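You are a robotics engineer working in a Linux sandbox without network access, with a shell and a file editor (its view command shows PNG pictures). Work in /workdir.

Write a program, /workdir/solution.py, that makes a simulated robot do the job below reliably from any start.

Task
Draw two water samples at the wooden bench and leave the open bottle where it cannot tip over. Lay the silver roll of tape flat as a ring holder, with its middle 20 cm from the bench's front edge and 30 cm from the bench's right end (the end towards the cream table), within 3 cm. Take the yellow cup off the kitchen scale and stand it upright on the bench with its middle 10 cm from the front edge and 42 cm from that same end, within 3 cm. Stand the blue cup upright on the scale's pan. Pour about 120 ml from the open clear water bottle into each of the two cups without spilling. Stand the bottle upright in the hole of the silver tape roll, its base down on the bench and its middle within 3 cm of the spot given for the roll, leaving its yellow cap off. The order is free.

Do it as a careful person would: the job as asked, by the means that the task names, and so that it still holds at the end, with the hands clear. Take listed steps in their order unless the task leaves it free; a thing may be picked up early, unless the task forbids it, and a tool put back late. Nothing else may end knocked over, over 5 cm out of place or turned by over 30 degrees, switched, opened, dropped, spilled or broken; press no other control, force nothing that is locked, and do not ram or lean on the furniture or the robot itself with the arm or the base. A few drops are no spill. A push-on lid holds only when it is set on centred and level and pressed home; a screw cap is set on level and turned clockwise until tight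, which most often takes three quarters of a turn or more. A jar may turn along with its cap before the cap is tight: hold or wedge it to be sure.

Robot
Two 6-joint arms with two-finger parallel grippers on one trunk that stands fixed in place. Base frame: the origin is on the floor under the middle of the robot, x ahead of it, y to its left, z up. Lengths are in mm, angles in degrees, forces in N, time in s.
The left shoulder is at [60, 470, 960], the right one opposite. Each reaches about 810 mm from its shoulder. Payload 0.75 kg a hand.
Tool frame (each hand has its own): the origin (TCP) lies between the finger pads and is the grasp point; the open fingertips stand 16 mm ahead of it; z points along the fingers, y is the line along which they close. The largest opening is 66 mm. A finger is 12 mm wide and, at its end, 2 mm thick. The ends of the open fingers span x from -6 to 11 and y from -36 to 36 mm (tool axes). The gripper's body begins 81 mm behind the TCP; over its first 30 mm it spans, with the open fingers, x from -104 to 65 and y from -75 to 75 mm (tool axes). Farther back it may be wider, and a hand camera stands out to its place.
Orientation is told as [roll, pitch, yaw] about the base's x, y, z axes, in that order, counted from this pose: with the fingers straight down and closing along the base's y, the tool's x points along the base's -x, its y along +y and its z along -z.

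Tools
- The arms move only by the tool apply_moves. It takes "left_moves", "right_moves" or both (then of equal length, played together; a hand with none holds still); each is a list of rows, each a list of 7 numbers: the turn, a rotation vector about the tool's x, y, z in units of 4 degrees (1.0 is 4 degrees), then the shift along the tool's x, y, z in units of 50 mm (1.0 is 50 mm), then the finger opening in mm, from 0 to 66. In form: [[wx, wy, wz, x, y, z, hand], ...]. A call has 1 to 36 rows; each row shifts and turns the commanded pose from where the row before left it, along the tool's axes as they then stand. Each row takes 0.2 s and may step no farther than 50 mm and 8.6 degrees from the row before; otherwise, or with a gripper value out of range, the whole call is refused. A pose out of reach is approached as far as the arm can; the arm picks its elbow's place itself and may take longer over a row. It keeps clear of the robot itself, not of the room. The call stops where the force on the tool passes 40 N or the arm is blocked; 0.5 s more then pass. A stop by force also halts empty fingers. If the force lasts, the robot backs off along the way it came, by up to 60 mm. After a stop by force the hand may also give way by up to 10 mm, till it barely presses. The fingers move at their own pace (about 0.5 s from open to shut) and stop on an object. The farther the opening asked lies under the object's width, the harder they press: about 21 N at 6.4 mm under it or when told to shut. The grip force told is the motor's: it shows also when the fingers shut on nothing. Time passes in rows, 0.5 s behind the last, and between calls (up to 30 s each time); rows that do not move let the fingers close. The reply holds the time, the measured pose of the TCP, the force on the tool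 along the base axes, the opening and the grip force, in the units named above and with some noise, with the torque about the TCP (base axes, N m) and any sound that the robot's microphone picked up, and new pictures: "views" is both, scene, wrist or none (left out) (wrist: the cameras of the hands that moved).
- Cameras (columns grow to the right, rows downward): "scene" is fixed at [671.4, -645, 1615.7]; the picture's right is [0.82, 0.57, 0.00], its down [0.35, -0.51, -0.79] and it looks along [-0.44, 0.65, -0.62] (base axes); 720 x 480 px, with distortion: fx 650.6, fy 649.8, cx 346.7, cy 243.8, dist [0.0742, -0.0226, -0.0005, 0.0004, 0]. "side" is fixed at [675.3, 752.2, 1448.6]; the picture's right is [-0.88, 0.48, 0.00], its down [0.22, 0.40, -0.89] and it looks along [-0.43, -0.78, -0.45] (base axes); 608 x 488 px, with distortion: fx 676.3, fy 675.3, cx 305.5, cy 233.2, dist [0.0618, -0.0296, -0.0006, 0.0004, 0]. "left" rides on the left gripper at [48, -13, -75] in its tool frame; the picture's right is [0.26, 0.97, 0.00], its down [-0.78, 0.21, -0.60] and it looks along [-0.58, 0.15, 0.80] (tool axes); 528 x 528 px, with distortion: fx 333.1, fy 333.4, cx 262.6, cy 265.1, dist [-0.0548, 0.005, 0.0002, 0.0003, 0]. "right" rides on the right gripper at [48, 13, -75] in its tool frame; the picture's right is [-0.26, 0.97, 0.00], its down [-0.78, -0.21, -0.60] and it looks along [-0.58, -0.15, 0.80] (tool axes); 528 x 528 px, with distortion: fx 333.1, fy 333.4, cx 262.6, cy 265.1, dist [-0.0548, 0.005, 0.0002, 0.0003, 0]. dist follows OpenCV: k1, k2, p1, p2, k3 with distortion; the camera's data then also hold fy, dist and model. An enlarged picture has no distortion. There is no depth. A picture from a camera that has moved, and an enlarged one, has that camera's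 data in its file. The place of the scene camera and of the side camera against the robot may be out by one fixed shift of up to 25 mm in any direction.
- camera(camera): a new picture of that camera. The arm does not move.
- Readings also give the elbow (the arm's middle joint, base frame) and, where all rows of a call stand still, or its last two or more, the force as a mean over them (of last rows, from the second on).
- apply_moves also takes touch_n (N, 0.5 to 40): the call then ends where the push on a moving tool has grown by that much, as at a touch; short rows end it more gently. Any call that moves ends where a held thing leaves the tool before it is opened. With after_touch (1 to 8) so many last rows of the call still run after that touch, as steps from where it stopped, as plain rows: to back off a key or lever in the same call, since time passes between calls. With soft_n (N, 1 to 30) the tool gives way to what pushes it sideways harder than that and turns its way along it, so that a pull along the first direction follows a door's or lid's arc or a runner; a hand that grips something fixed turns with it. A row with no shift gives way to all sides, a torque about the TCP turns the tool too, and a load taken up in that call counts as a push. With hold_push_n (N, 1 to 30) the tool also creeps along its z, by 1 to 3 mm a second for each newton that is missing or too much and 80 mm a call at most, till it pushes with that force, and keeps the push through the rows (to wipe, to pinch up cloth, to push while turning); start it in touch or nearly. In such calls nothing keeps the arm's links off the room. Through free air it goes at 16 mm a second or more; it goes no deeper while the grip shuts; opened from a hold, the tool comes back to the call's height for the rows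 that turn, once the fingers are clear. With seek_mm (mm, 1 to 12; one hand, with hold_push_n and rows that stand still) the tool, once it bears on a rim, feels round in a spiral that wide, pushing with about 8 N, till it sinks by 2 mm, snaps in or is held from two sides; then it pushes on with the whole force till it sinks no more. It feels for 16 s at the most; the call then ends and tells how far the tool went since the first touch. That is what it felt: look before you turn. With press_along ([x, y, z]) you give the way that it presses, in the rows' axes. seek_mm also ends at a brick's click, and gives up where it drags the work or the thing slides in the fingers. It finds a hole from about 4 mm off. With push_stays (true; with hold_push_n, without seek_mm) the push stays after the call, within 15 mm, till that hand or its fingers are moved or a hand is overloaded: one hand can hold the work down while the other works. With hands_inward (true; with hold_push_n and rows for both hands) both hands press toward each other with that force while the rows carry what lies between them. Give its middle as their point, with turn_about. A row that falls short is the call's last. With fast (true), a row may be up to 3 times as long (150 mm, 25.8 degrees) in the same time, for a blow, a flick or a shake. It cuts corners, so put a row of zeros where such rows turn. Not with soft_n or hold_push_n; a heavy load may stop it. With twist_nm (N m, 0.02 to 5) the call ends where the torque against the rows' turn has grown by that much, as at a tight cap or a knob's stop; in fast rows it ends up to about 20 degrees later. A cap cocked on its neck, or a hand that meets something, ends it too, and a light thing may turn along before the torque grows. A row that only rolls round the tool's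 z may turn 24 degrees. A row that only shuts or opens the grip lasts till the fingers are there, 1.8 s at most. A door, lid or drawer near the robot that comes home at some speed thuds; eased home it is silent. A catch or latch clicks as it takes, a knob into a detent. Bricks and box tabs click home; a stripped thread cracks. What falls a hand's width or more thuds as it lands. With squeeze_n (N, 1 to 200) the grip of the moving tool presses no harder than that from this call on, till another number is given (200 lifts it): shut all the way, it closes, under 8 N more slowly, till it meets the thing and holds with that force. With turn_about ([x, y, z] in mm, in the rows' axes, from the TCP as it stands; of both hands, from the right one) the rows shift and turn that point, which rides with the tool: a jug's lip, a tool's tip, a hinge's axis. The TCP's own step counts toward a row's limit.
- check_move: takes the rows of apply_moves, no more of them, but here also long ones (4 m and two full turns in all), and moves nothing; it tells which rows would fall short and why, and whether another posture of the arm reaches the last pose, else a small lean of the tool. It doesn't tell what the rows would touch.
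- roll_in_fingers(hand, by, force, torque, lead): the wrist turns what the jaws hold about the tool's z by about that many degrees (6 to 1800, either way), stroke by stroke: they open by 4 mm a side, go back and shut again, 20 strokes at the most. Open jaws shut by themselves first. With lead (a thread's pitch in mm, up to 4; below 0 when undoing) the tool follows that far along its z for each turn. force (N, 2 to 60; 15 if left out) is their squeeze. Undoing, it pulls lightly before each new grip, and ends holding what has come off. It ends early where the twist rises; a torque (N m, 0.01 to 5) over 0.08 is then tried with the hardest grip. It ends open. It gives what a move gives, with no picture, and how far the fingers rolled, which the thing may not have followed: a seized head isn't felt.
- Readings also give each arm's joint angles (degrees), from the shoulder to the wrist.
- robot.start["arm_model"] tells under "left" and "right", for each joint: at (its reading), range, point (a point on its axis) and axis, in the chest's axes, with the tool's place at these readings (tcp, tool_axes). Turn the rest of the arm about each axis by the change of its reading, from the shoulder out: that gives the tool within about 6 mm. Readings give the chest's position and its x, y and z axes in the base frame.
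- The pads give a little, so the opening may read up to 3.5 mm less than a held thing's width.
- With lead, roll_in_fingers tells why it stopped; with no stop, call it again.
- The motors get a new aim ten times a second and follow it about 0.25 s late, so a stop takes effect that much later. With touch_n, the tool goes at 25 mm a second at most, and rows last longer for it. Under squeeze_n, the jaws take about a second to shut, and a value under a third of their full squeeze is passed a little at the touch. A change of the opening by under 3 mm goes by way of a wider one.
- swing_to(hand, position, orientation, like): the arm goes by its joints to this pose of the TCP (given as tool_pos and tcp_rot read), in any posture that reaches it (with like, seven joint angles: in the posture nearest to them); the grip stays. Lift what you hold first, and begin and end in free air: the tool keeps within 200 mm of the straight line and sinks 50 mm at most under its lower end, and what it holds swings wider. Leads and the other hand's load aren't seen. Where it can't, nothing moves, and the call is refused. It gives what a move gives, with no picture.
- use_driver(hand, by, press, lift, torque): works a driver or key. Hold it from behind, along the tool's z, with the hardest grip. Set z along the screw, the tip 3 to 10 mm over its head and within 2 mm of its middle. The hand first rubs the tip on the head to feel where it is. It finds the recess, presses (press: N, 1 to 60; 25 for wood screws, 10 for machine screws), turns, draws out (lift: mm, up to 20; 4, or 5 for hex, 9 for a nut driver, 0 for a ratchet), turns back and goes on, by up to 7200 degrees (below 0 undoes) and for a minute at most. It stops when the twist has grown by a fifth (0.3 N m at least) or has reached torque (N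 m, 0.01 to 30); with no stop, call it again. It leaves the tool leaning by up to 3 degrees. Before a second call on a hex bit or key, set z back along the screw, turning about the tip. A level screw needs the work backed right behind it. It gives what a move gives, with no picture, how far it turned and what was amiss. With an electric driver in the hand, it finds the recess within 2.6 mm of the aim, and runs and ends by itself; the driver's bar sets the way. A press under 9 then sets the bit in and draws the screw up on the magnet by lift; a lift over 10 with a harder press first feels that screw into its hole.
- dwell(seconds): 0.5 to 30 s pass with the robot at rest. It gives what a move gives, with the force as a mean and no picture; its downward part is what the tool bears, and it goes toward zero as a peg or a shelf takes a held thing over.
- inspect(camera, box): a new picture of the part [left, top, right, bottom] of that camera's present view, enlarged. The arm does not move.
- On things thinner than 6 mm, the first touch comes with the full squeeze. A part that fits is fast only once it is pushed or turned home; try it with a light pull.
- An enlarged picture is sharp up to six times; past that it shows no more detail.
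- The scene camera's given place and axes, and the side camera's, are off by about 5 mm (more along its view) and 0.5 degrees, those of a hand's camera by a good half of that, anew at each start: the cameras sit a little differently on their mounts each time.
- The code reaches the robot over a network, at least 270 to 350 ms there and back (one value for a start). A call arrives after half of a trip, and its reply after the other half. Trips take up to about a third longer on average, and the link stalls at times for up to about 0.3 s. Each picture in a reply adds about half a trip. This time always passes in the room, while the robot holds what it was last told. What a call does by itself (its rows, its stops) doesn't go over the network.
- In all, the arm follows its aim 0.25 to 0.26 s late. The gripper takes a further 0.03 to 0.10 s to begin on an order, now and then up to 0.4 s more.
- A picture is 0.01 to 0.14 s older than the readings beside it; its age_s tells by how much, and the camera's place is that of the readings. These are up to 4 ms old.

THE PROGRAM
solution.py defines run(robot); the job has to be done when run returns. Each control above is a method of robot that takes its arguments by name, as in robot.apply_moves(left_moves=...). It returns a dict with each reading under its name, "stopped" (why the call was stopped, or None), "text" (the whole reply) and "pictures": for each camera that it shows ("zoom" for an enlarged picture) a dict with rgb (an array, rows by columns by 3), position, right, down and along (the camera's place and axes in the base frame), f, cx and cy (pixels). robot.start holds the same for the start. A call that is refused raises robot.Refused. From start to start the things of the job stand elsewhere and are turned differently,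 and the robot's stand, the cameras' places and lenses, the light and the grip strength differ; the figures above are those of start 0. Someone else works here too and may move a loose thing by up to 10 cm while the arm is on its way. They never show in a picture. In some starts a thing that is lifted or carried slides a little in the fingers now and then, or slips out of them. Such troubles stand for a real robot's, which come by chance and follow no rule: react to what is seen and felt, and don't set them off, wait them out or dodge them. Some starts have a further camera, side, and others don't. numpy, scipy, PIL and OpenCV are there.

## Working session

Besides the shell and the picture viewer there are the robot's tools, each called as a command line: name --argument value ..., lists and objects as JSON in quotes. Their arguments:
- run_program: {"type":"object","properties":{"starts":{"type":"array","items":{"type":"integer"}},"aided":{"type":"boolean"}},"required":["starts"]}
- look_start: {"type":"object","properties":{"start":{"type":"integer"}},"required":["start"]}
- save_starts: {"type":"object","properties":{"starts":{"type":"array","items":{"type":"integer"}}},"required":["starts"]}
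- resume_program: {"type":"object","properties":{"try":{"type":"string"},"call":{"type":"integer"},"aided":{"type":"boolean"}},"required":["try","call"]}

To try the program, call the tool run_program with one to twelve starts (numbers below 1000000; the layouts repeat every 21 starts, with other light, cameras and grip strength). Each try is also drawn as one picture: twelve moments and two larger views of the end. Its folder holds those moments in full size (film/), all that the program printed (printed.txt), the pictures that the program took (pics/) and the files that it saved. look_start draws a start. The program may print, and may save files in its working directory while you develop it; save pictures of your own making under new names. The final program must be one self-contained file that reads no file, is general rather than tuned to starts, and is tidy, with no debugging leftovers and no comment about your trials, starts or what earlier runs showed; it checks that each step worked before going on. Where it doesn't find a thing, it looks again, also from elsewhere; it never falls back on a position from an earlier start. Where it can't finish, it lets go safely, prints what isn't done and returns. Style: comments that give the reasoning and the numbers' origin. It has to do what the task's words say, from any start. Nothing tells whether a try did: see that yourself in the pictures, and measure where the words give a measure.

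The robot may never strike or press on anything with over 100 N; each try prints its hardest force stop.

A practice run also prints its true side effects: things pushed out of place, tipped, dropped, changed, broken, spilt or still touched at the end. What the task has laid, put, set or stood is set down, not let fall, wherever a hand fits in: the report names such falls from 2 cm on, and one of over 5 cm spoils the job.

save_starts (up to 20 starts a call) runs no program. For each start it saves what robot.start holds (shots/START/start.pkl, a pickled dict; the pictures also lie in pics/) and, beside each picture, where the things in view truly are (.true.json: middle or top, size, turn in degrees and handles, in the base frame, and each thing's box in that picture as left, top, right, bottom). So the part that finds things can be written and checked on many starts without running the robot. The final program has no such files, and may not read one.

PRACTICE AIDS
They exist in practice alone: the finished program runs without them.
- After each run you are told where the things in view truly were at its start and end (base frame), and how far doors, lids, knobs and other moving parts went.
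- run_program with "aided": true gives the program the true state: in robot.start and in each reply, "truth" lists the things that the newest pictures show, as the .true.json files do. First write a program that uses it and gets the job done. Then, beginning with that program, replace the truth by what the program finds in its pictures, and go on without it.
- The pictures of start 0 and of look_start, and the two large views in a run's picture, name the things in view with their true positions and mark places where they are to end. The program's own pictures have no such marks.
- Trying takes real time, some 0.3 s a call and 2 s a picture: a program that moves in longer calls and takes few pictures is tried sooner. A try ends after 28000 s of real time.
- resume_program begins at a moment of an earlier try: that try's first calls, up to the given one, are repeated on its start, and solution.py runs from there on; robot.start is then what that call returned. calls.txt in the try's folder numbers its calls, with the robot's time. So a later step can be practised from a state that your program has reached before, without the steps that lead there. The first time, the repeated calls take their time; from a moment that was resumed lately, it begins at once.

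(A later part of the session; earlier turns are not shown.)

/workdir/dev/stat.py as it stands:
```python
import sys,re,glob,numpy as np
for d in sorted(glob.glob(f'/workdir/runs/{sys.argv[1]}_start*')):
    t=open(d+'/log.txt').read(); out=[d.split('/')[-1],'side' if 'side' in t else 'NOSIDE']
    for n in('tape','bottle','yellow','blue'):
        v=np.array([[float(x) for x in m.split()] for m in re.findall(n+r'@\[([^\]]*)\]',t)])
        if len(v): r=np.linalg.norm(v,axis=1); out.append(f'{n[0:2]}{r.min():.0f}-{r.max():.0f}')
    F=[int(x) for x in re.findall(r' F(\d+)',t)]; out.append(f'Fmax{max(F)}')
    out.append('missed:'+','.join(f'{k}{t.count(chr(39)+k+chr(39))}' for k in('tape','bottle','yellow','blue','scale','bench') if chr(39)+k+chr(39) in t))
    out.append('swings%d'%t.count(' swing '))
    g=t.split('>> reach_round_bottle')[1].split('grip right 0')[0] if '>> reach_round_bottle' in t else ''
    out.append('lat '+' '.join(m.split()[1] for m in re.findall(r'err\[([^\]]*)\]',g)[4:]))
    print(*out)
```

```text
truly, at the end (base frame, mm): duct tape middle [454.0, -198.0, 924.0], turned 80.0 degrees; side bench top top [573.0, 250.0, 900.0], turned -90.0 degrees; plastic cup middle [347.0, -78.0, 950.0], turned -105.0 degrees; plastic cup middle [468.0, 69.0, 968.0], turned -72.0 degrees; kitchen scale pan top [468.0, 70.0, 918.0], turned -90.0 degrees; full water bottle middle [454.0, -200.0, 1006.0], turned 174.0 degrees; force gauge power button middle [313.0, 391.0, 942.0], slid to -0.0 (shut 0.0, open 2.0); force gauge anvil middle [406.0, 373.0, 961.0], slid to -0.0 (shut 0.0, open 12.0); force gauge zero button middle [317.0, 341.0, 942.0], slid to -0.0 (shut 0.0, open 2.0); force gauge middle [370.0, 370.0, 924.0], turned -86.0 degrees; microfibre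 cloth middle [391.0, 699.0, 903.0]; rechargeable cell middle [371.0, 195.0, 905.0], turned -86.0 degrees; bolt middle [540.0, 310.0, 909.0], turned -80.0 degrees; rechargeable cell middle [416.0, 195.0, 905.0], turned -97.0 degrees; lid middle [300.0, 150.0, 906.0], turned -90.0 degrees; sponge middle [620.0, 409.0, 916.0]
truly, parts that move: force gauge power button slides from 0 (shut) to 2 (open) mm: -0 at the start, -0 to -0 on the way, -0 at the end; force gauge anvil slides from 0 (shut) to 12 (open) mm: -0 at the start, -0 to -0 on the way, -0 at the end; force gauge zero button slides from 0 (shut) to 2 (open) mm: -0 at the start, -0 to -0 on the way, -0 at the end; kitchen scale tare button slides from 0 (shut) to 2 (open) mm: -0 at the start, -0 to -0 on the way, -0 at the end; right side bench drawer slides from 0 (shut) to 415 (open) mm: 0 at the start, 0 to 0 on the way, 0 at the end; cell charger front contact spring slides from 0 (shut) to 5 (open) mm: -0 at the start, -0 to -0 on the way, -0 at the end; cell charger back contact spring slides from 0 (shut) to 5 (open) mm: -0 at the start, -0 to -0 on the way, -0 at the end; spray bottle trigger turns from 0 (shut) to 20 (open) degrees: -0 at the start, -0 to -0 on the way, -0 at the end
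Going back a step: the roll is not where it was.
Going back a step: the roll has slipped.
The yellow cup holds 120 ml.
The blue cup holds 115 ml.
The job is done.

start 404: the program ran to its end; ended at 537 s after 238 calls; force stops 0; side effects: none; picture: runs/024_start404/film.png
truly, at the start (base frame, mm): duct tape middle [388.0, -164.0, 924.0], turned -80.0 degrees; side bench top top [623.0, 300.0, 900.0], turned -90.0 degrees; plastic cup middle [498.0, 120.0, 968.0], turned -90.0 degrees; plastic cup middle [340.0, 78.0, 950.0], turned -92.0 degrees; kitchen scale pan top [518.0, 120.0, 918.0], turned -90.0 degrees; full water bottle middle [545.0, -30.0, 1006.0], turned 96.0 degrees; force gauge power button middle [363.0, 441.0, 942.0], slid to -0.0 (shut 0.0, open 2.0); force gauge zero button middle [367.0, 391.0, 942.0], slid to -0.0 (shut 0.0, open 2.0); force gauge anvil middle [456.0, 423.0, 961.0], slid to -0.0 (shut 0.0, open 12.0); force gauge middle [420.0, 420.0, 924.0], turned -86.0 degrees; rechargeable cell middle [421.0, 245.0, 905.0], turned -86.0 degrees; lid middle [350.0, 200.0, 906.0], turned -90.0 degrees; rechargeable cell middle [466.0, 245.0, 905.0], turned -97.0 degrees; bolt middle [590.0, 360.0, 909.0], turned -80.0 degrees; microfibre cloth middle [441.0, 749.0, 903.0]; nut middle [590.0, 295.0, 904.0], turned -30.0 degrees
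truly, at the end (base frame, mm): duct tape middle [500.0, -148.0, 924.0], turned -91.0 degrees; side bench top top [623.0, 300.0, 900.0], turned -90.0 degrees; plastic cup middle [400.0, -30.0, 950.0], turned -82.0 degrees; plastic cup middle [519.0, 120.0, 968.0], turned -67.0 degrees; kitchen scale pan top [518.0, 120.0, 918.0], turned -90.0 degrees; full water bottle middle [501.0, -149.0, 1006.0], turned 103.0 degrees; force gauge power button middle [363.0, 441.0, 942.0], slid to -0.0 (shut 0.0, open 2.0); force gauge zero button middle [367.0, 391.0, 942.0], slid to -0.0 (shut 0.0, open 2.0); force gauge anvil middle [456.0, 423.0, 961.0], slid to -0.0 (shut 0.0, open 12.0); force gauge middle [420.0, 420.0, 924.0], turned -86.0 degrees; rechargeable cell middle [421.0, 245.0, 905.0], turned -86.0 degrees; lid middle [350.0, 200.0, 906.0], turned -90.0 degrees; rechargeable cell middle [466.0, 245.0, 905.0], turned -97.0 degrees; bolt middle [590.0, 360.0, 909.0], turned -80.0 degrees; nut middle [590.0, 295.0, 904.0], turned -30.0 degrees; bolt middle [635.0, 340.0, 909.0], turned 20.0 degrees
truly, parts that move: force gauge power button slides from 0 (shut) to 2 (open) mm: -0 at the start, -0 to -0 on the way, -0 at the end; force gauge zero button slides from 0 (shut) to 2 (open) mm: -0 at the start, -0 to -0 on the way, -0 at the end; force gauge anvil slides from 0 (shut) to 12 (open) mm: -0 at the start, -0 to -0 on the way, -0 at the end; kitchen scale tare button slides from 0 (shut) to 2 (open) mm: -0 at the start, -0 to -0 on the way, -0 at the end; right side bench drawer slides from 0 (shut) to 415 (open) mm: 0 at the start, 0 to 0 on the way, 0 at the end; cell charger back contact spring slides from 0 (shut) to 5 (open) mm: -0 at the start, -0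 to -0 on the way, -0 at the end; cell charger front contact spring slides from 0 (shut) to 5 (open) mm: -0 at the start, -0 to -0 on the way, -0 at the end; spray bottle trigger turns from 0 (shut) to 20 (open) degrees: -0 at the start, -0 to -0 on the way, -0 at the end
The yellow cup holds 118 ml.
The blue cup holds 119 ml.
The job is done.

start 405: the program ran to its end; ended at 533 s after 243 calls; force stops 0; side effects: none; picture: runs/024_start405/film.png
truly, at the start (base frame, mm): duct tape middle [372.0, -224.0, 924.0], turned -10.0 degrees; side bench top top [623.0, 250.0, 900.0], turned -90.0 degrees; plastic cup middle [498.0, 70.0, 968.0], turned -90.0 degrees; plastic cup middle [331.0, 29.0, 950.0], turned 101.0 degrees; kitchen scale pan top [518.0, 70.0, 918.0], turned -90.0 degrees; full water bottle middle [543.0, -77.0, 1006.0], turned 119.0 degrees; force gauge power button middle [363.0, 391.0, 942.0], slid to -0.0 (shut 0.0, open 2.0); force gauge zero button middle [367.0, 341.0, 942.0], slid to -0.0 (shut 0.0, open 2.0); force gauge anvil middle [456.0, 373.0, 961.0], slid to -0.0 (shut 0.0, open 12.0); force gauge middle [420.0, 370.0, 924.0], turned -86.0 degrees; microfibre cloth middle [441.0, 699.0, 903.0]; rechargeable cell middle [421.0, 195.0, 905.0], turned -86.0 degrees; rechargeable cell middle [466.0, 195.0, 905.0], turned -97.0 degrees; lid middle [350.0, 150.0, 906.0], turned -90.0 degrees; bolt middle [590.0, 310.0, 909.0], turned -80.0 degrees; sponge middle [670.0, 409.0, 916.0]
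truly, at the end (base frame, mm): duct tape middle [497.0, -202.0, 924.0], turned -14.0 degrees; side bench top top [623.0, 250.0, 900.0], turned -90.0 degrees; plastic cup middle [400.0, -84.0, 950.0], turned -99.0 degrees; plastic cup middle [518.0, 65.0, 968.0], turned 115.0 degrees; kitchen scale pan top [518.0, 70.0, 918.0], turned -90.0 degrees; full water bottle middle [493.0, -205.0, 1006.0], turned 109.0 degrees; force gauge power button middle [363.0, 391.0, 942.0], slid to -0.0 (shut 0.0, open 2.0); force gauge zero button middle [367.0, 341.0, 942.0], slid to -0.0 (shut 0.0, open 2.0); force gauge anvil middle [456.0, 373.0, 961.0], slid to -0.0 (shut 0.0, open 12.0); force gauge middle [420.0, 370.0, 924.0], turned -86.0 degrees; microfibre cloth middle [441.0, 699.0, 903.0]; rechargeable cell middle [421.0, 195.0, 905.0], turned -86.0 degrees; lid middle [350.0, 150.0, 906.0], turned -90.0 degrees; rechargeable cell middle [466.0, 195.0, 905.0], turned -97.0 degrees; bolt middle [590.0, 310.0, 909.0], turned -80.0 degrees; nut middle [590.0, 245.0, 904.0], turned -30.0 degrees
truly, parts that move: force gauge power button slides from 0 (shut) to 2 (open) mm: -0 at the start, -0 to -0 on the way, -0 at the end; force gauge zero button slides from 0 (shut) to 2 (open) mm: -0 at the start, -0 to -0 on the way, -0 at the end; force gauge anvil slides from 0 (shut) to 12 (open) mm: -0 at the start, -0 to -0 on the way, -0 at the end; kitchen scale tare button slides from 0 (shut) to 2 (open) mm: -0 at the start, -0 to -0 on the way, -0 at the end; cell charger front contact spring slides from 0 (shut) to 5 (open) mm: -0 at the start, -0 to -0 on the way, -0 at the end; cell charger back contact spring slides from 0 (shut) to 5 (open) mm: -0 at the start, -0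 to -0 on the way, -0 at the end; spray bottle trigger turns from 0 (shut) to 20 (open) degrees: -0 at the start, -0 to -0 on the way, -0 at the end
The yellow cup holds 119 ml.
The blue cup holds 121 ml.
The job is done.

start 406: the program ran to its end; ended at 529 s after 236 calls; force stops 0; side effects: none; picture: runs/024_start406/film.png
truly, at the start (base frame, mm): duct tape middle [413.0, -209.0, 924.0], turned -171.0 degrees; side bench top top [623.0, 250.0, 900.0], turned -90.0 degrees; plastic cup middle [498.0, 70.0, 968.0], turned -90.0 degrees; plastic cup middle [336.0, 36.0, 950.0], turned -1.0 degrees; kitchen scale pan top [518.0, 70.0, 918.0], turned -90.0 degrees; full water bottle middle [538.0, -78.0, 1006.0], turned 25.0 degrees; force gauge power button middle [363.0, 391.0, 942.0], slid to -0.0 (shut 0.0, open 2.0); force gauge zero button middle [367.0, 341.0, 942.0], slid to -0.0 (shut 0.0, open 2.0); force gauge anvil middle [456.0, 373.0, 961.0], slid to -0.0 (shut 0.0, open 12.0); force gauge middle [420.0, 370.0, 924.0], turned -86.0 degrees; microfibre cloth middle [441.0, 699.0, 903.0]; rechargeable cell middle [421.0, 195.0, 905.0], turned -86.0 degrees; lid middle [350.0, 150.0, 906.0], turned -90.0 degrees; rechargeable cell middle [466.0, 195.0, 905.0], turned -97.0 degrees; bolt middle [590.0, 310.0, 909.0], turned -80.0 degrees; nut middle [590.0, 245.0, 904.0], turned -30.0 degrees
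truly, at the end (base frame, mm): duct tape middle [501.0, -201.0, 924.0], turned -169.0 degrees; side bench top top [623.0, 250.0, 900.0], turned -90.0 degrees; plastic cup middle [405.0, -79.0, 950.0], turned -113.0 degrees; plastic cup middle [523.0, 63.0, 968.0], turned 21.0 degrees; kitchen scale pan top [518.0, 70.0, 918.0], turned -90.0 degrees; full water bottle middle [495.0, -204.0, 1006.0], turned 41.0 degrees; force gauge anvil middle [456.0, 373.0, 961.0], slid to -0.0 (shut 0.0, open 12.0); force gauge middle [420.0, 370.0, 924.0], turned -86.0 degrees; microfibre cloth middle [441.0, 699.0, 903.0]; rechargeable cell middle [421.0, 195.0, 905.0], turned -86.0 degrees; rechargeable cell middle [466.0, 195.0, 905.0], turned -97.0 degrees; lid middle [350.0, 150.0, 906.0], turned -90.0 degrees; bolt middle [590.0, 310.0, 909.0], turned -80.0 degrees; sponge middle [670.0, 409.0, 916.0]; nut middle [590.0, 245.0, 904.0], turned -30.0 degrees; bolt middle [635.0, 290.0, 909.0], turned 20.0 degrees
truly, parts that move: force gauge power button slides from 0 (shut) to 2 (open) mm: -0 at the start, -0 to -0 on the way, -0 at the end; force gauge zero button slides from 0 (shut) to 2 (open) mm: -0 at the start, -0 to -0 on the way, -0 at the end; force gauge anvil slides from 0 (shut) to 12 (open) mm: -0 at the start, -0 to -0 on the way, -0 at the end; kitchen scale tare button slides from 0 (shut) to 2 (open) mm: -0 at the start, -0 to -0 on the way, -0 at the end; spray bottle trigger turns from 0 (shut) to 20 (open) degrees: -0 at the start, -0 to -0 on the way, -0 at the end; cell charger front contact spring slides from 0 (shut) to 5 (open) mm: -0 at the start, -0 to -0 on the way, -0 at the end; cell charger back contact spring slides from 0 (shut) to 5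 (open) mm: -0 at the start, -0 to -0 on the way, -0 at the end
The yellow cup holds 119 ml.
The blue cup holds 115 ml.
The job is done.

start 407: the program ran to its end; ended at 555 s after 239 calls; force stops 0; side effects: none; picture: runs/024_start407/film.png
truly, at the start (base frame, mm): duct tape middle [304.0, -152.0, 924.0], turned -99.0 degrees; side bench top top [573.0, 300.0, 900.0], turned -90.0 degrees; plastic cup middle [448.0, 120.0, 968.0], turned -90.0 degrees; plastic cup middle [284.0, 110.0, 950.0], turned 97.0 degrees; kitchen scale pan top [468.0, 120.0, 918.0], turned -90.0 degrees; full water bottle middle [510.0, -24.0, 1006.0], turned 44.0 degrees; force gauge power button middle [313.0, 441.0, 942.0], slid to -0.0 (shut 0.0, open 2.0); force gauge anvil middle [406.0, 423.0, 961.0], slid to -0.0 (shut 0.0, open 12.0); force gauge zero button middle [317.0, 391.0, 942.0], slid to -0.0 (shut 0.0, open 2.0); force gauge middle [370.0, 420.0, 924.0], turned -86.0 degrees; rechargeable cell middle [371.0, 245.0, 905.0], turned -86.0 degrees; rechargeable cell middle [416.0, 245.0, 905.0], turned -97.0 degrees; bolt middle [540.0, 360.0, 909.0], turned -80.0 degrees; lid middle [300.0, 200.0, 906.0], turned -90.0 degrees; microfibre cloth middle [391.0, 749.0, 903.0]; nut middle [540.0, 295.0, 904.0], turned -30.0 degrees
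truly, at the end (base frame, mm): duct tape middle [449.0, -149.0, 924.0], turned -109.0 degrees; side bench top top [573.0, 300.0, 900.0], turned -90.0 degrees; plastic cup middle [350.0, -30.0, 950.0], turned -102.0 degrees; plastic cup middle [472.0, 113.0, 968.0], turned 115.0 degrees; kitchen scale pan top [468.0, 120.0, 918.0], turned -90.0 degrees; full water bottle middle [450.0, -148.0, 1006.0], turned 55.0 degrees; force gauge power button middle [313.0, 441.0, 942.0], slid to -0.0 (shut 0.0, open 2.0); force gauge anvil middle [406.0, 423.0, 961.0], slid to -0.0 (shut 0.0, open 12.0); force gauge zero button middle [317.0, 391.0, 942.0], slid to -0.0 (shut 0.0, open 2.0); force gauge middle [370.0, 420.0, 924.0], turned -86.0 degrees; rechargeable cell middle [371.0, 245.0, 905.0], turned -86.0 degrees; rechargeable cell middle [416.0, 245.0, 905.0], turned -97.0 degrees; bolt middle [540.0, 360.0, 909.0], turned -80.0 degrees; lid middle [300.0, 200.0, 906.0], turned -90.0 degrees; nut middle [540.0, 295.0, 904.0], turned -30.0 degrees; microfibre cloth middle [391.0, 749.0, 903.0]
truly, parts that move: force gauge power button slides from 0 (shut) to 2 (open) mm: -0 at the start, -0 to -0 on the way, -0 at the end; force gauge anvil slides from 0 (shut) to 12 (open) mm: -0 at the start, -0 to -0 on the way, -0 at the end; force gauge zero button slides from 0 (shut) to 2 (open) mm: -0 at the start, -0 to -0 on the way, -0 at the end; kitchen scale tare button slides from 0 (shut) to 2 (open) mm: -0 at the start, -0 to -0 on the way, -0 at the end; spray bottle trigger turns from 0 (shut) to 20 (open) degrees: -0 at the start, -0 to -0 on the way, -0 at the end; cell charger front contact spring slides from 0 (shut) to 5 (open) mm: -0 at the start, -0 to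 -0 on the way, -0 at the end; cell charger back contact spring slides from 0 (shut) to 5 (open) mm: -0 at the start, -0 to -0 on the way, -0 at the end
The yellow cup holds 117 ml.
The blue cup holds 117 ml.
The job is done.

start 408: the program ran to its end; ended at 528 s after 231 calls; force stops 0; side effects: none; picture: runs/024_start408/film.png
truly, at the start (base frame, mm): duct tape middle [312.0, -223.0, 924.0], turned -88.0 degrees; side bench top top [573.0, 250.0, 900.0], turned -90.0 degrees; plastic cup middle [448.0, 70.0, 968.0], turned -90.0 degrees; plastic cup middle [290.0, 40.0, 950.0], turned -90.0 degrees; kitchen scale pan top [468.0, 70.0, 918.0], turned -90.0 degrees; full water bottle middle [510.0, -78.0, 1006.0], turned -151.0 degrees; force gauge power button middle [313.0, 391.0, 942.0], slid to -0.0 (shut 0.0, open 2.0); force gauge anvil middle [406.0, 373.0, 961.0], slid to -0.0 (shut 0.0, open 12.0); force gauge zero button middle [317.0, 341.0, 942.0], slid to -0.0 (shut 0.0, open 2.0); force gauge middle [370.0, 370.0, 924.0], turned -86.0 degrees; microfibre cloth middle [391.0, 699.0, 903.0]; bolt middle [540.0, 310.0, 909.0], turned -80.0 degrees; rechargeable cell middle [371.0, 195.0, 905.0], turned -86.0 degrees; rechargeable cell middle [416.0, 195.0, 905.0], turned -97.0 degrees; lid middle [300.0, 150.0, 906.0], turned -90.0 degrees; sponge middle [620.0, 409.0, 916.0]
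truly, at the end (base frame, mm): duct tape middle [451.0, -200.0, 924.0], turned -97.0 degrees; side bench top top [573.0, 250.0, 900.0], turned -90.0 degrees; plastic cup middle [357.0, -88.0, 950.0], turned -79.0 degrees; plastic cup middle [470.0, 69.0, 968.0], turned -65.0 degrees; kitchen scale pan top [468.0, 70.0, 918.0], turned -90.0 degrees; full water bottle middle [445.0, -202.0, 1006.0], turned -129.0 degrees; force gauge power button middle [313.0, 391.0, 942.0], slid to -0.0 (shut 0.0, open 2.0); force gauge anvil middle [406.0, 373.0, 961.0], slid to -0.0 (shut 0.0, open 12.0); force gauge zero button middle [317.0, 341.0, 942.0], slid to -0.0 (shut 0.0, open 2.0); force gauge middle [370.0, 370.0, 924.0], turned -86.0 degrees; microfibre cloth middle [391.0, 699.0, 903.0]; rechargeable cell middle [371.0, 195.0, 905.0], turned -86.0 degrees; bolt middle [540.0, 310.0, 909.0], turned -80.0 degrees; rechargeable cell middle [416.0, 195.0, 905.0], turned -97.0 degrees; lid middle [300.0, 150.0, 906.0], turned -90.0 degrees; sponge middle [620.0, 409.0, 916.0]
truly, parts that move: force gauge power button slides from 0 (shut) to 2 (open) mm: -0 at the start, -0 to -0 on the way, -0 at the end; force gauge anvil slides from 0 (shut) to 12 (open) mm: -0 at the start, -0 to -0 on the way, -0 at the end; force gauge zero button slides from 0 (shut) to 2 (open) mm: -0 at the start, -0 to -0 on the way, -0 at the end; kitchen scale tare button slides from 0 (shut) to 2 (open) mm: -0 at the start, -0 to -0 on the way, -0 at the end; cell charger back contact spring slides from 0 (shut) to 5 (open) mm: -0 at the start, -0 to -0 on the way, -0 at the end; spray bottle trigger turns from 0 (shut) to 20 (open) degrees: -0 at the start, -0 to -0 on the way, -0 at the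 end; cell charger front contact spring slides from 0 (shut) to 5 (open) mm: -0 at the start, -0 to -0 on the way, -0 at the end
The yellow cup holds 115 ml.
Going back a step: the blue cup is not where it was.
The blue cup holds 115 ml.
The job is done.

start 409: the program ran to its end; ended at 548 s after 238 calls; force stops 0; side effects: none; picture: runs/024_start409/film.png
truly, at the start (base frame, mm): duct tape middle [370.0, -160.0, 924.0], turned -90.0 degrees; side bench top top [623.0, 300.0, 900.0], turned -90.0 degrees; plastic cup middle [498.0, 120.0, 968.0], turned -90.0 degrees; plastic cup middle [340.0, 90.0, 950.0], turned -90.0 degrees; kitchen scale pan top [518.0, 120.0, 918.0], turned -90.0 degrees; full water bottle middle [501.0, -44.0, 1006.0], turned -81.0 degrees; force gauge power button middle [363.0, 441.0, 942.0], slid to -0.0 (shut 0.0, open 2.0); force gauge zero button middle [367.0, 391.0, 942.0], slid to -0.0 (shut 0.0, open 2.0); force gauge anvil middle [456.0, 423.0, 961.0], slid to -0.0 (shut 0.0, open 12.0); force gauge middle [420.0, 420.0, 924.0], turned -86.0 degrees; rechargeable cell middle [421.0, 245.0, 905.0], turned -86.0 degrees; lid middle [350.0, 200.0, 906.0], turned -90.0 degrees; rechargeable cell middle [466.0, 245.0, 905.0], turned -97.0 degrees; bolt middle [590.0, 360.0, 909.0], turned -80.0 degrees; microfibre cloth middle [441.0, 749.0, 903.0]; nut middle [590.0, 295.0, 904.0], turned -30.0 degrees
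truly, at the end (base frame, mm): duct tape middle [500.0, -149.0, 924.0], turned -98.0 degrees; side bench top top [623.0, 300.0, 900.0], turned -90.0 degrees; plastic cup middle [398.0, -29.0, 950.0], turned -100.0 degrees; plastic cup middle [520.0, 120.0, 968.0], turned -66.0 degrees; kitchen scale pan top [518.0, 120.0, 918.0], turned -90.0 degrees; full water bottle middle [499.0, -148.0, 1006.0], turned -89.0 degrees; force gauge power button middle [363.0, 441.0, 942.0], slid to -0.0 (shut 0.0, open 2.0); force gauge zero button middle [367.0, 391.0, 942.0], slid to -0.0 (shut 0.0, open 2.0); force gauge anvil middle [456.0, 423.0, 961.0], slid to -0.0 (shut 0.0, open 12.0); force gauge middle [420.0, 420.0, 924.0], turned -86.0 degrees; rechargeable cell middle [421.0, 245.0, 905.0], turned -86.0 degrees; lid middle [350.0, 200.0, 906.0], turned -90.0 degrees; rechargeable cell middle [466.0, 245.0, 905.0], turned -97.0 degrees; bolt middle [590.0, 360.0, 909.0], turned -80.0 degrees; microfibre cloth middle [441.0, 749.0, 903.0]; nut middle [590.0, 295.0, 904.0], turned -30.0 degrees
truly, parts that move: force gauge power button slides from 0 (shut) to 2 (open) mm: -0 at the start, -0 to -0 on the way, -0 at the end; force gauge zero button slides from 0 (shut) to 2 (open) mm: -0 at the start, -0 to -0 on the way, -0 at the end; force gauge anvil slides from 0 (shut) to 12 (open) mm: -0 at the start, -0 to -0 on the way, -0 at the end; kitchen scale tare button slides from 0 (shut) to 2 (open) mm: -0 at the start, -0 to -0 on the way, -0 at the end; right side bench drawer slides from 0 (shut) to 415 (open) mm: 0 at the start, 0 to 0 on the way, 0 at the end; cell charger front contact spring slides from 0 (shut) to 5 (open) mm: -0 at the start, -0 to -0 on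 the way, -0 at the end; cell charger back contact spring slides from 0 (shut) to 5 (open) mm: -0 at the start, -0 to -0 on the way, -0 at the end; spray bottle trigger turns from 0 (shut) to 20 (open) degrees: -0 at the start, -0 to -0 on the way, -0 at the end
The yellow cup holds 123 ml.
The blue cup holds 122 ml.
The job is done.

start 410: the program ran to its end; ended at 561 s after 247 calls; force stops 0; side effects: none; picture: runs/024_start410/film.png
truly, at the start (base frame, mm): duct tape middle [399.0, -196.0, 924.0], turned -10.0 degrees; side bench top top [623.0, 250.0, 900.0], turned -90.0 degrees; plastic cup middle [498.0, 70.0, 968.0], turned -90.0 degrees; plastic cup middle [328.0, 47.0, 950.0], turned -92.0 degrees; kitchen scale pan top [518.0, 70.0, 918.0], turned -90.0 degrees; full water bottle middle [544.0, -72.0, 1006.0], turned 81.0 degrees; force gauge power button middle [363.0, 391.0, 942.0], slid to -0.0 (shut 0.0, open 2.0); force gauge zero button middle [367.0, 341.0, 942.0], slid to -0.0 (shut 0.0, open 2.0); force gauge anvil middle [456.0, 373.0, 961.0], slid to -0.0 (shut 0.0, open 12.0); force gauge middle [420.0, 370.0, 924.0], turned -86.0 degrees; microfibre cloth middle [441.0, 699.0, 903.0]; rechargeable cell middle [421.0, 195.0, 905.0], turned -86.0 degrees; lid middle [350.0, 150.0, 906.0], turned -90.0 degrees; rechargeable cell middle [466.0, 195.0, 905.0], turned -97.0 degrees; bolt middle [590.0, 310.0, 909.0], turned -80.0 degrees; nut middle [590.0, 245.0, 904.0], turned -30.0 degrees
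truly, at the end (base frame, mm): duct tape middle [498.0, -197.0, 924.0], turned -14.0 degrees; side bench top top [623.0, 250.0, 900.0], turned -90.0 degrees; plastic cup middle [401.0, -83.0, 950.0], turned -86.0 degrees; plastic cup middle [519.0, 68.0, 968.0], turned -69.0 degrees; kitchen scale pan top [518.0, 70.0, 918.0], turned -90.0 degrees; full water bottle middle [497.0, -197.0, 1006.0], turned 83.0 degrees; force gauge power button middle [363.0, 391.0, 942.0], slid to -0.0 (shut 0.0, open 2.0); force gauge zero button middle [367.0, 341.0, 942.0], slid to -0.0 (shut 0.0, open 2.0); force gauge anvil middle [456.0, 373.0, 961.0], slid to -0.0 (shut 0.0, open 12.0); force gauge middle [420.0, 370.0, 924.0], turned -86.0 degrees; microfibre cloth middle [441.0, 699.0, 903.0]; rechargeable cell middle [421.0, 195.0, 905.0], turned -86.0 degrees; rechargeable cell middle [466.0, 195.0, 905.0], turned -97.0 degrees; lid middle [350.0, 150.0, 906.0], turned -90.0 degrees; bolt middle [590.0, 310.0, 909.0], turned -80.0 degrees; sponge middle [670.0, 409.0, 916.0]
truly, parts that move: force gauge power button slides from 0 (shut) to 2 (open) mm: -0 at the start, -0 to -0 on the way, -0 at the end; force gauge zero button slides from 0 (shut) to 2 (open) mm: -0 at the start, -0 to -0 on the way, -0 at the end; force gauge anvil slides from 0 (shut) to 12 (open) mm: -0 at the start, -0 to -0 on the way, -0 at the end; kitchen scale tare button slides from 0 (shut) to 2 (open) mm: -0 at the start, -0 to -0 on the way, -0 at the end; cell charger front contact spring slides from 0 (shut) to 5 (open) mm: -0 at the start, -0 to -0 on the way, -0 at the end; cell charger back contact spring slides from 0 (shut) to 5 (open) mm: -0 at the start, -0 to -0 on the way, -0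 at the end; spray bottle trigger turns from 0 (shut) to 20 (open) degrees: -0 at the start, -0 to -0 on the way, -0 at the end
The yellow cup holds 120 ml.
The blue cup holds 124 ml.
The job is done.

start 411: the program ran to its end; ended at 520 s after 228 calls; force stops 0; side effects: none; picture: runs/024_start411/film.png
truly, at the start (base frame, mm): duct tape middle [379.0, -174.0, 924.0], turned -107.0 degrees; side bench top top [573.0, 300.0, 900.0], turned -90.0 degrees; plastic cup middle [448.0, 120.0, 968.0], turned -90.0 degrees; plastic cup middle [290.0, 90.0, 950.0], turned -90.0 degrees; kitchen scale pan top [468.0, 120.0, 918.0], turned -90.0 degrees; full water bottle middle [514.0, -19.0, 1006.0], turned 160.0 degrees; force gauge power button middle [313.0, 441.0, 942.0], slid to -0.0 (shut 0.0, open 2.0); force gauge anvil middle [406.0, 423.0, 961.0], slid to -0.0 (shut 0.0, open 12.0); force gauge zero button middle [317.0, 391.0, 942.0], slid to -0.0 (shut 0.0, open 2.0); force gauge middle [370.0, 420.0, 924.0], turned -86.0 degrees; rechargeable cell middle [371.0, 245.0, 905.0], turned -86.0 degrees; rechargeable cell middle [416.0, 245.0, 905.0], turned -97.0 degrees; bolt middle [540.0, 360.0, 909.0], turned -80.0 degrees; lid middle [300.0, 200.0, 906.0], turned -90.0 degrees; microfibre cloth middle [391.0, 749.0, 903.0]; nut middle [540.0, 295.0, 904.0], turned -30.0 degrees
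truly, at the end (base frame, mm): duct tape middle [447.0, -147.0, 924.0], turned -105.0 degrees; side bench top top [573.0, 300.0, 900.0], turned -90.0 degrees; plastic cup middle [349.0, -27.0, 950.0], turned -105.0 degrees; plastic cup middle [471.0, 118.0, 968.0], turned -69.0 degrees; kitchen scale pan top [468.0, 120.0, 918.0], turned -90.0 degrees; full water bottle middle [446.0, -148.0, 1006.0], turned 172.0 degrees; force gauge power button middle [313.0, 441.0, 942.0], slid to -0.0 (shut 0.0, open 2.0); force gauge anvil middle [406.0, 423.0, 961.0], slid to -0.0 (shut 0.0, open 12.0); force gauge zero button middle [317.0, 391.0, 942.0], slid to -0.0 (shut 0.0, open 2.0); force gauge middle [370.0, 420.0, 924.0], turned -86.0 degrees; rechargeable cell middle [371.0, 245.0, 905.0], turned -86.0 degrees; rechargeable cell middle [416.0, 245.0, 905.0], turned -97.0 degrees; bolt middle [540.0, 360.0, 909.0], turned -80.0 degrees; lid middle [300.0, 200.0, 906.0], turned -90.0 degrees; microfibre cloth middle [391.0, 749.0, 903.0]; nut middle [540.0, 295.0, 904.0], turned -30.0 degrees
truly, parts that move: force gauge power button slides from 0 (shut) to 2 (open) mm: -0 at the start, -0 to -0 on the way, -0 at the end; force gauge anvil slides from 0 (shut) to 12 (open) mm: -0 at the start, -0 to -0 on the way, -0 at the end; force gauge zero button slides from 0 (shut) to 2 (open) mm: -0 at the start, -0 to -0 on the way, -0 at the end; kitchen scale tare button slides from 0 (shut) to 2 (open) mm: -0 at the start, -0 to -0 on the way, -0 at the end; cell charger front contact spring slides from 0 (shut) to 5 (open) mm: -0 at the start, -0 to -0 on the way, -0 at the end; cell charger back contact spring slides from 0 (shut) to 5 (open) mm: -0 at the start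, -0 to -0 on the way, -0 at the end; spray bottle trigger turns from 0 (shut) to 20 (open) degrees: -0 at the start, -0 to -0 on the way, -0 at the end
The yellow cup holds 119 ml.
The blue cup holds 114 ml.
The job is done.
```

```bash
cd /workdir/dev; mkdir -p old024; cp p*_*.py old024/; python3 stat.py 024; for d in ../runs/024_*; do echo == $d; grep -E "REALIGNED|BAD|MISSED|MISHAP|STOPPED|TEXT|REFUSED" $d/log.txt | cut -c1-150; done
```

```text
024_start400 NOSIDE ta59-61 bo102-110 ye94-94 bl97-98 Fmax30 missed: swings7 lat 0.6 -0.9 0.5 -0.4 -0.8 -0.3 1.4
024_start401 NOSIDE ta58-58 bo100-102 ye100-100 bl99-100 Fmax32 missed: swings6 lat 1.4 -0.1 0.1 -0.9
024_start402 NOSIDE ta57-58 bo96-102 ye97-97 bl99-99 Fmax29 missed: swings7 lat 0.1 -0.8 0.9 -0.8 0.5 -0.2
024_start403 NOSIDE ta58-71 bo98-101 ye99-99 bl98-98 Fmax31 missed:tape3,bottle1 swings6 lat 0.2 -2.3 -0.5 0.2 0.5 -0.1 2.8 -0.6
024_start404 NOSIDE ta61-61 bo99-104 ye97-98 bl98-98 Fmax34 missed:bottle1 swings8 lat -0.5 -0.4 1.1 -0.9 0.1 1.7 0.5
024_start405 NOSIDE ta61-62 bo88-99 ye100-101 bl98-98 Fmax38 missed:bottle2 swings7 lat 0.1 -0.3 1. -1.8 0.8 3.1 0.9 -2.3 -0.8
024_start406 NOSIDE ta59-59 bo101-104 ye97-97 bl98-98 Fmax32 missed: swings7 lat 1.1 -0.5 1.6 1. -0.1 0.5 0.2
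024_start407 NOSIDE ta59-59 bo100-104 ye98-98 bl99-99 Fmax27 missed: swings8 lat 0.2 0.7 -0.7 -0.6 -0.7 0.8 -0.7
024_start408 NOSIDE ta57-57 bo103-105 ye103-103 bl98-98 Fmax28 missed:tape1,bottle1 swings7 lat -0. -1.1 1. -0.1 -0.7
024_start409 NOSIDE ta58-58 bo97-103 ye97-97 bl99-99 Fmax33 missed: swings7 lat -0.2 0.5 0.5
024_start410 NOSIDE ta57-60 bo101-106 ye103-104 bl100-100 Fmax28 missed:bottle2 swings7 lat -0.3 0.8 -2. 0.7 -0.9 0.5 -1.7 0.1 0.1
024_start411 NOSIDE ta58-59 bo100-103 ye97-97 bl99-99 Fmax27 missed: swings7 lat -0.4 -0.2 -0.6
== ../runs/024_start400
== ../runs/024_start401
== ../runs/024_start402
== ../runs/024_start403
  5    21s   fit [left] seen yellow,blue,scale MISSED ['bottle']  
  7    27s   fit [left] seen yellow,bottle,scale MISSED ['tape']  
 19    66s MISHAP right the roll is not where it was
 34    98s MISHAP right the roll has slipped
 71   178s   fit [left,right,scene] seen yellow,blue,bottle,scale MISSED ['tape']  bottle@[97.6 -1.1  9.5] foot[548.3   6.  938.6] lean1.6
179   404s   fit [left,right,scene] seen yellow,blue,bottle,scale MISSED ['tape']  bottle@[97.6 -1.4  7.4] foot[544.5 -25.8 947.5] lean0.6
== ../runs/024_start404
158   358s   fit [left,scene] seen tape,blue,scale MISSED ['bottle']  blue@[ 35.6 -34.2  85.2] foot[521.1 118.2 938. ] lean0.5
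== ../runs/024_start405
 66   167s   check right [scene] bo22/52 -> bo41/55  REALIGNED [  0.5  -4.  -18.9]
122   271s   fit [left,scene] seen tape,blue,scale MISSED ['bottle']  
159   356s   fit [left,scene] seen blue,scale,bench MISSED ['bottle']  blue@[ 53.3 -30.9  76.5] foot[519.2  73.5 943. ] lean1.4
== ../runs/024_start406
== ../runs/024_start407
== ../runs/024_start408
  5    21s   fit [left] seen yellow,blue,bottle,scale MISSED ['tape']  
140   321s MISHAP left the blue cup is not where it was
157   359s   fit [left,scene] seen blue,scale MISSED ['bottle']  blue@[ 40.7 -26.5  84.8] foot[471.1  62.  940. ] lean1.1
== ../runs/024_start409
== ../runs/024_start410
132   302s   fit [left,scene] seen yellow,scale MISSED ['bottle']  yellow@[ 72.7 -29.8  67.2] foot[497.   71.7 939.2] lean3.6
160   371s   fit [left,scene] seen blue,scale,bench MISSED ['bottle']  blue@[ 50.8 -29.4  80.9] foot[518.9  69.  940.7] lean0.7
== ../runs/024_start411
```

View /workdir/runs/024_start408/film.png

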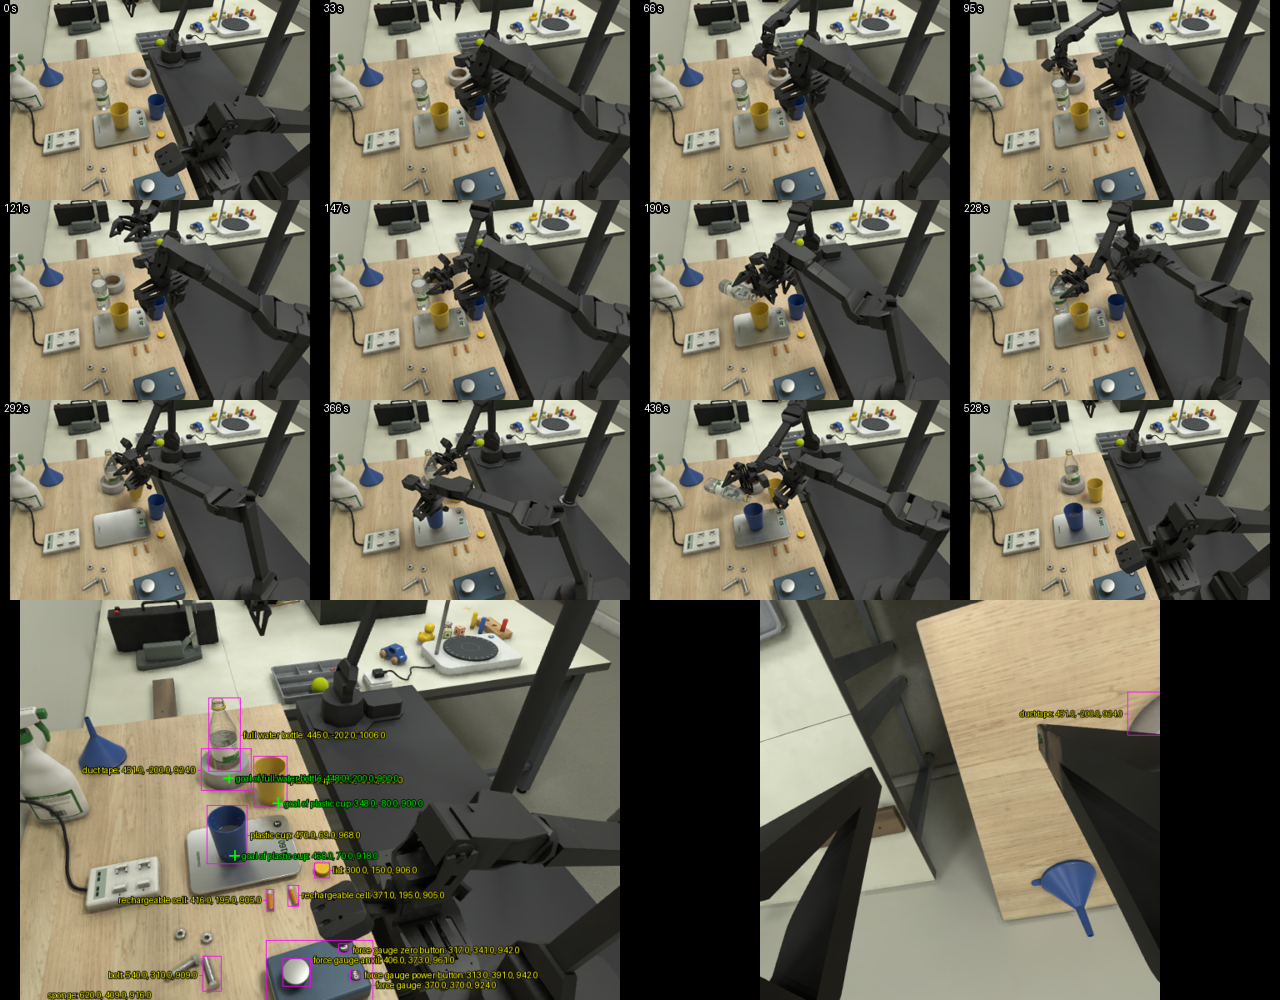

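```bash
cd /workdir/dev; awk '$1>=44 && $1<=80' ../runs/024_start405/log.txt | cut -c1-200; tail -3 ../runs/024_start405/log.txt | cut -c1-200; grep -E " F3[3-9]" ../runs/024_start40[459]/log.txt | cut -c1-200
```

```text
 44   125s   check right [right] ta7/8,ye13/14,bo61/64  
 44   125s   fit [right,scene] seen tape,yellow,scale,bench  
 44   125s   search bottle 0.69 [538.1 -70.3 900. ]
 44   125s   fit [right,scene] seen bottle bottle=[539.7 -70.7 900. ] 
 45   130s   move right [ 479. -109. 1014.]y32d4 err[ 0.2  0.2 -0.8] 0.3deg q[ 47  16 117  17 -40 -15] F14
 47   130s   check right [right] ta3/3,ye12/12,bo63/64  
 47   130s   fit [right,scene] seen tape,yellow,scale,bench  
 47   130s   search bottle 0.68 [537.2 -70.7 900. ]
 47   130s   fit [right,scene] seen bottle bottle=[539.3 -70.6 900. ] 
 48   136s   move right [ 507.  -91. 1002.]y32d4 err[-1.   0.1 -0.6] 0.3deg q[ 46  22 110  16 -40 -14] F15
 50   136s   check right [right] ye10/10,bo60/62  
 50   136s   fit [right,scene] seen yellow,scale,bench  
 50   136s   search bottle 0.65 [539.4 -70.5 900. ]
 50   136s   fit [right,scene] seen bottle bottle=[539.5 -70.5 900. ] 
 51   140s   move right [ 507.  -91. 1002.]y32d4 err[ 0.9 -0.3  0.2] 0.4deg q[ 46  23 109  15 -39 -14] F12
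 52   142s   move right [ 519.  -84. 1002.]y32d4 err[-0.7  1.   0.4] 0.3deg q[ 46  24 106  16 -38 -15] F15
 53   144s   move right [ 519.  -84. 1002.]y32d4 err[-0.1 -1.8  0.5] 0.6deg q[ 45  24 106  16 -38 -15] F5
 54   146s   move right [ 519.  -84. 1002.]y32d4 err[1.4 0.8 0.4] 0.6deg q[ 45  25 106  15 -38 -14] F2
 55   147s   move right [ 519.  -84. 1002.]y32d4 err[ 1.9  3.1 -0.3] 0.7deg q[ 46  24 106  15 -38 -14] F14
 56   149s   move right [ 519.  -84. 1002.]y32d4 err[ 1.   0.9 -0.5] 0.5deg q[ 45  24 106  16 -38 -15] F15
 57   152s   move right [ 540.  -71. 1002.]y32d4 err[-0.3 -2.3  0. ] 0.3deg q[ 44  28 100  16 -35 -15] F15
 58   153s   move right [ 540.  -71. 1002.]y32d4 err[ 1.7 -0.8  0.6] 0.4deg q[ 44  28 100  16 -35 -15] F14
 59   155s   grip right 0 -> 57.4
 59   155s   plan_pour -> 15.59
 60   160s   move left [ 405.  134. 1076.]y-46d70 err[-1.1  3.1 -4. ] 0.5deg q[43 11 73  5 75  0] F4
 62   160s   check left [left] ye43/48,bl12/12,sc45/46  
 62   160s   fit [left,scene] seen blue,bottle,scale  bottle@[99.  -1.   5.1] foot[539.7 -72.8 901.7] lean0.8
 62   160s   search yellow 0.60 [494.   76.6 918. ]
 62   160s   fit [left,scene] seen yellow yellow=[493.9  76.9 918. ] 
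 63   160s   fit [left] seen scale scale=[495.9  76.4 900. ] 
 63   160s   weigh -> 45
 64   167s   move right [ 539.  -72. 1040.]y32d2 err[-2.   0.2 -0.4] 0.2deg q[ 45  26  99  17 -33 -17] F15
 66   167s   fit [right] seen bottle bottle=[544.6 -67.7 944.1] bottle@[97.9 -1.4 11.8] foot[544.6 -67.7 944.1] lean3.5
 66   167s   seat bottle 52 53 52 52 30 52 54 52 52 52 of 62 
 66   167s   check right [right]   
 66   167s   fit [right,scene] seen yellow,blue,bottle,scale,bench  bottle@[97.9 -1.3 11.9] foot[542.7 -68.3 934.4] lean2.0
 66   167s   check right [scene] bo22/52 -> bo41/55  REALIGNED [  0.5  -4.  -18.9]
 66   167s   route -> [[ 537.  -75. 1035.]y32d6,[ 536.  -59. 1035.]y24d5,[ 534.  -42. 1035.]y16d4,[ 534.  -42. 1035.]y16d4]
 67   174s   move right [ 534.  -42. 1035.]y16d4 err[-2.   0.4  0. ] 0.4deg q[ 55  32  85  59 -44 -52] F19
 70   174s   fit [right] seen bottle bottle=[538.4 -41.9 938.6] bottle@[97.6 -1.3 12.1] foot[538.4 -41.9 938.6] lean1.6
 70   174s   seat bottle 52 53 52 52 20 52 53 53 52 52 of 62 
 70   174s   check left [left] ta2/3,ye42/48,bl11/11,sc47/48  
 70   174s   check right [right]   
 70   174s   fit [left,right,scene] seen yellow,blue,bottle,scale,bench  bottle@[97.7 -1.4 12. ] foot[535.7 -39.4 936.4] lean1.1
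 70   174s   check right [left,scene] bo74/93  
 71   181s   move right [ 535.  -42. 1035.]y16d4 err[1.2 1.6 0.3] 0.2deg q[ 54  32  86  58 -44 -50] F5
 72   186s   move right [ 535.  -42. 1035.]y16d4 err[ 1.5 -0.4  1. ] 0.2deg q[  54   32   86   57  -44 -112] F24
 75   186s   fit [right] seen bottle bottle=[ 566.1 -124.5  988.3] bottle@[97.6 -1.3 12.3] foot[ 566.1 -124.5  988.3] lean61.8
 75   186s   seat bottle 50 50 49 30 19 49 48 51 50 50 of 61 
 75   186s   check left [left] ta2/3,ye43/48,bl11/11,sc45/46  
 75   186s   check right [right] ye1/1,sc3/4  
 75   186s   fit [left,right,scene] seen yellow,bottle,scale,bench  bottle@[97.8 -1.2 11.7] foot[ 565.4 -128.1  986.2] lean61.7
 75   186s   check right [left,scene] bo43/44  
 76   192s   move right [ 534.  -43. 1035.]y16d4 err[ 4.  -1.1  1.7] 0.8deg q[  54   32   86   56  -44 -112] F13
 77   194s   move right [ 534.  -43. 1035.]y16d4 err[ 0.5 -1.3  0.8] 0.1deg q[  54   32   86   56  -43 -112] F15
 78   198s   roll -13.82 q [  54.2   31.5   86.2   56.3  -43.2 -125.1] [ 534.   -42.6 1038.4]
 80   198s   fit [left,right] seen bottle,yellow  bottle@[97.8 -1.2 11.7] foot[ 568.  -130.4 1015.2] lean75.3
243   532s END cpu 129 tape[ 497.6 -197.1  900. ] yellow[398.9 -77.8 900. ] blue[516.1  71.8 918. ] bottle[ 492.7 -199.5  900. ] scale[498.8  76.3 900. ] bench[ 299.8 -495.1  900. ]
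243   532s left mount [  6.5  -3.9 -11.1   0.2   0.1  -1. ] off [ 0.5  0.8 -0.8 -4.1  1.1 -2.2] give [ 0.   0.1 -0.2  0.  -0.2 -0. ] base [ 0.7 -0.3 -5.   0.  -0.  -0. ]
243   532s right mount [ 4.5  0.9 -5.3 -0.3  0.5 -0. ] off [-1.2  1.   0.8  5.3 -1.2 -1.6] give [ 0.  -0.6 -0.1  0.2  1.4  0. ] base [-0.4 -0.6  3.1  0.2  0.1 -0. ]
../runs/024_start404/log.txt:134   306s   move left [421.  -4. 995.]y-47d71 err[-0.6  0.5 -0.4] 0.2deg q[52 38 46  0 79 21] F34
../runs/024_start405/log.txt:131   298s   move left [ 431.  -56. 1009.]y-58d59 err[-1.2  0.7  1.4] 0.3deg q[54 41 42  6 65  7] F38
../runs/024_start409/log.txt: 34   104s   move right [ 520. -186. 1029.]y21d87 err[-0.1  0.2 -7.6] 0.6deg q[ 32  42  30   0 104  -4] F33
```

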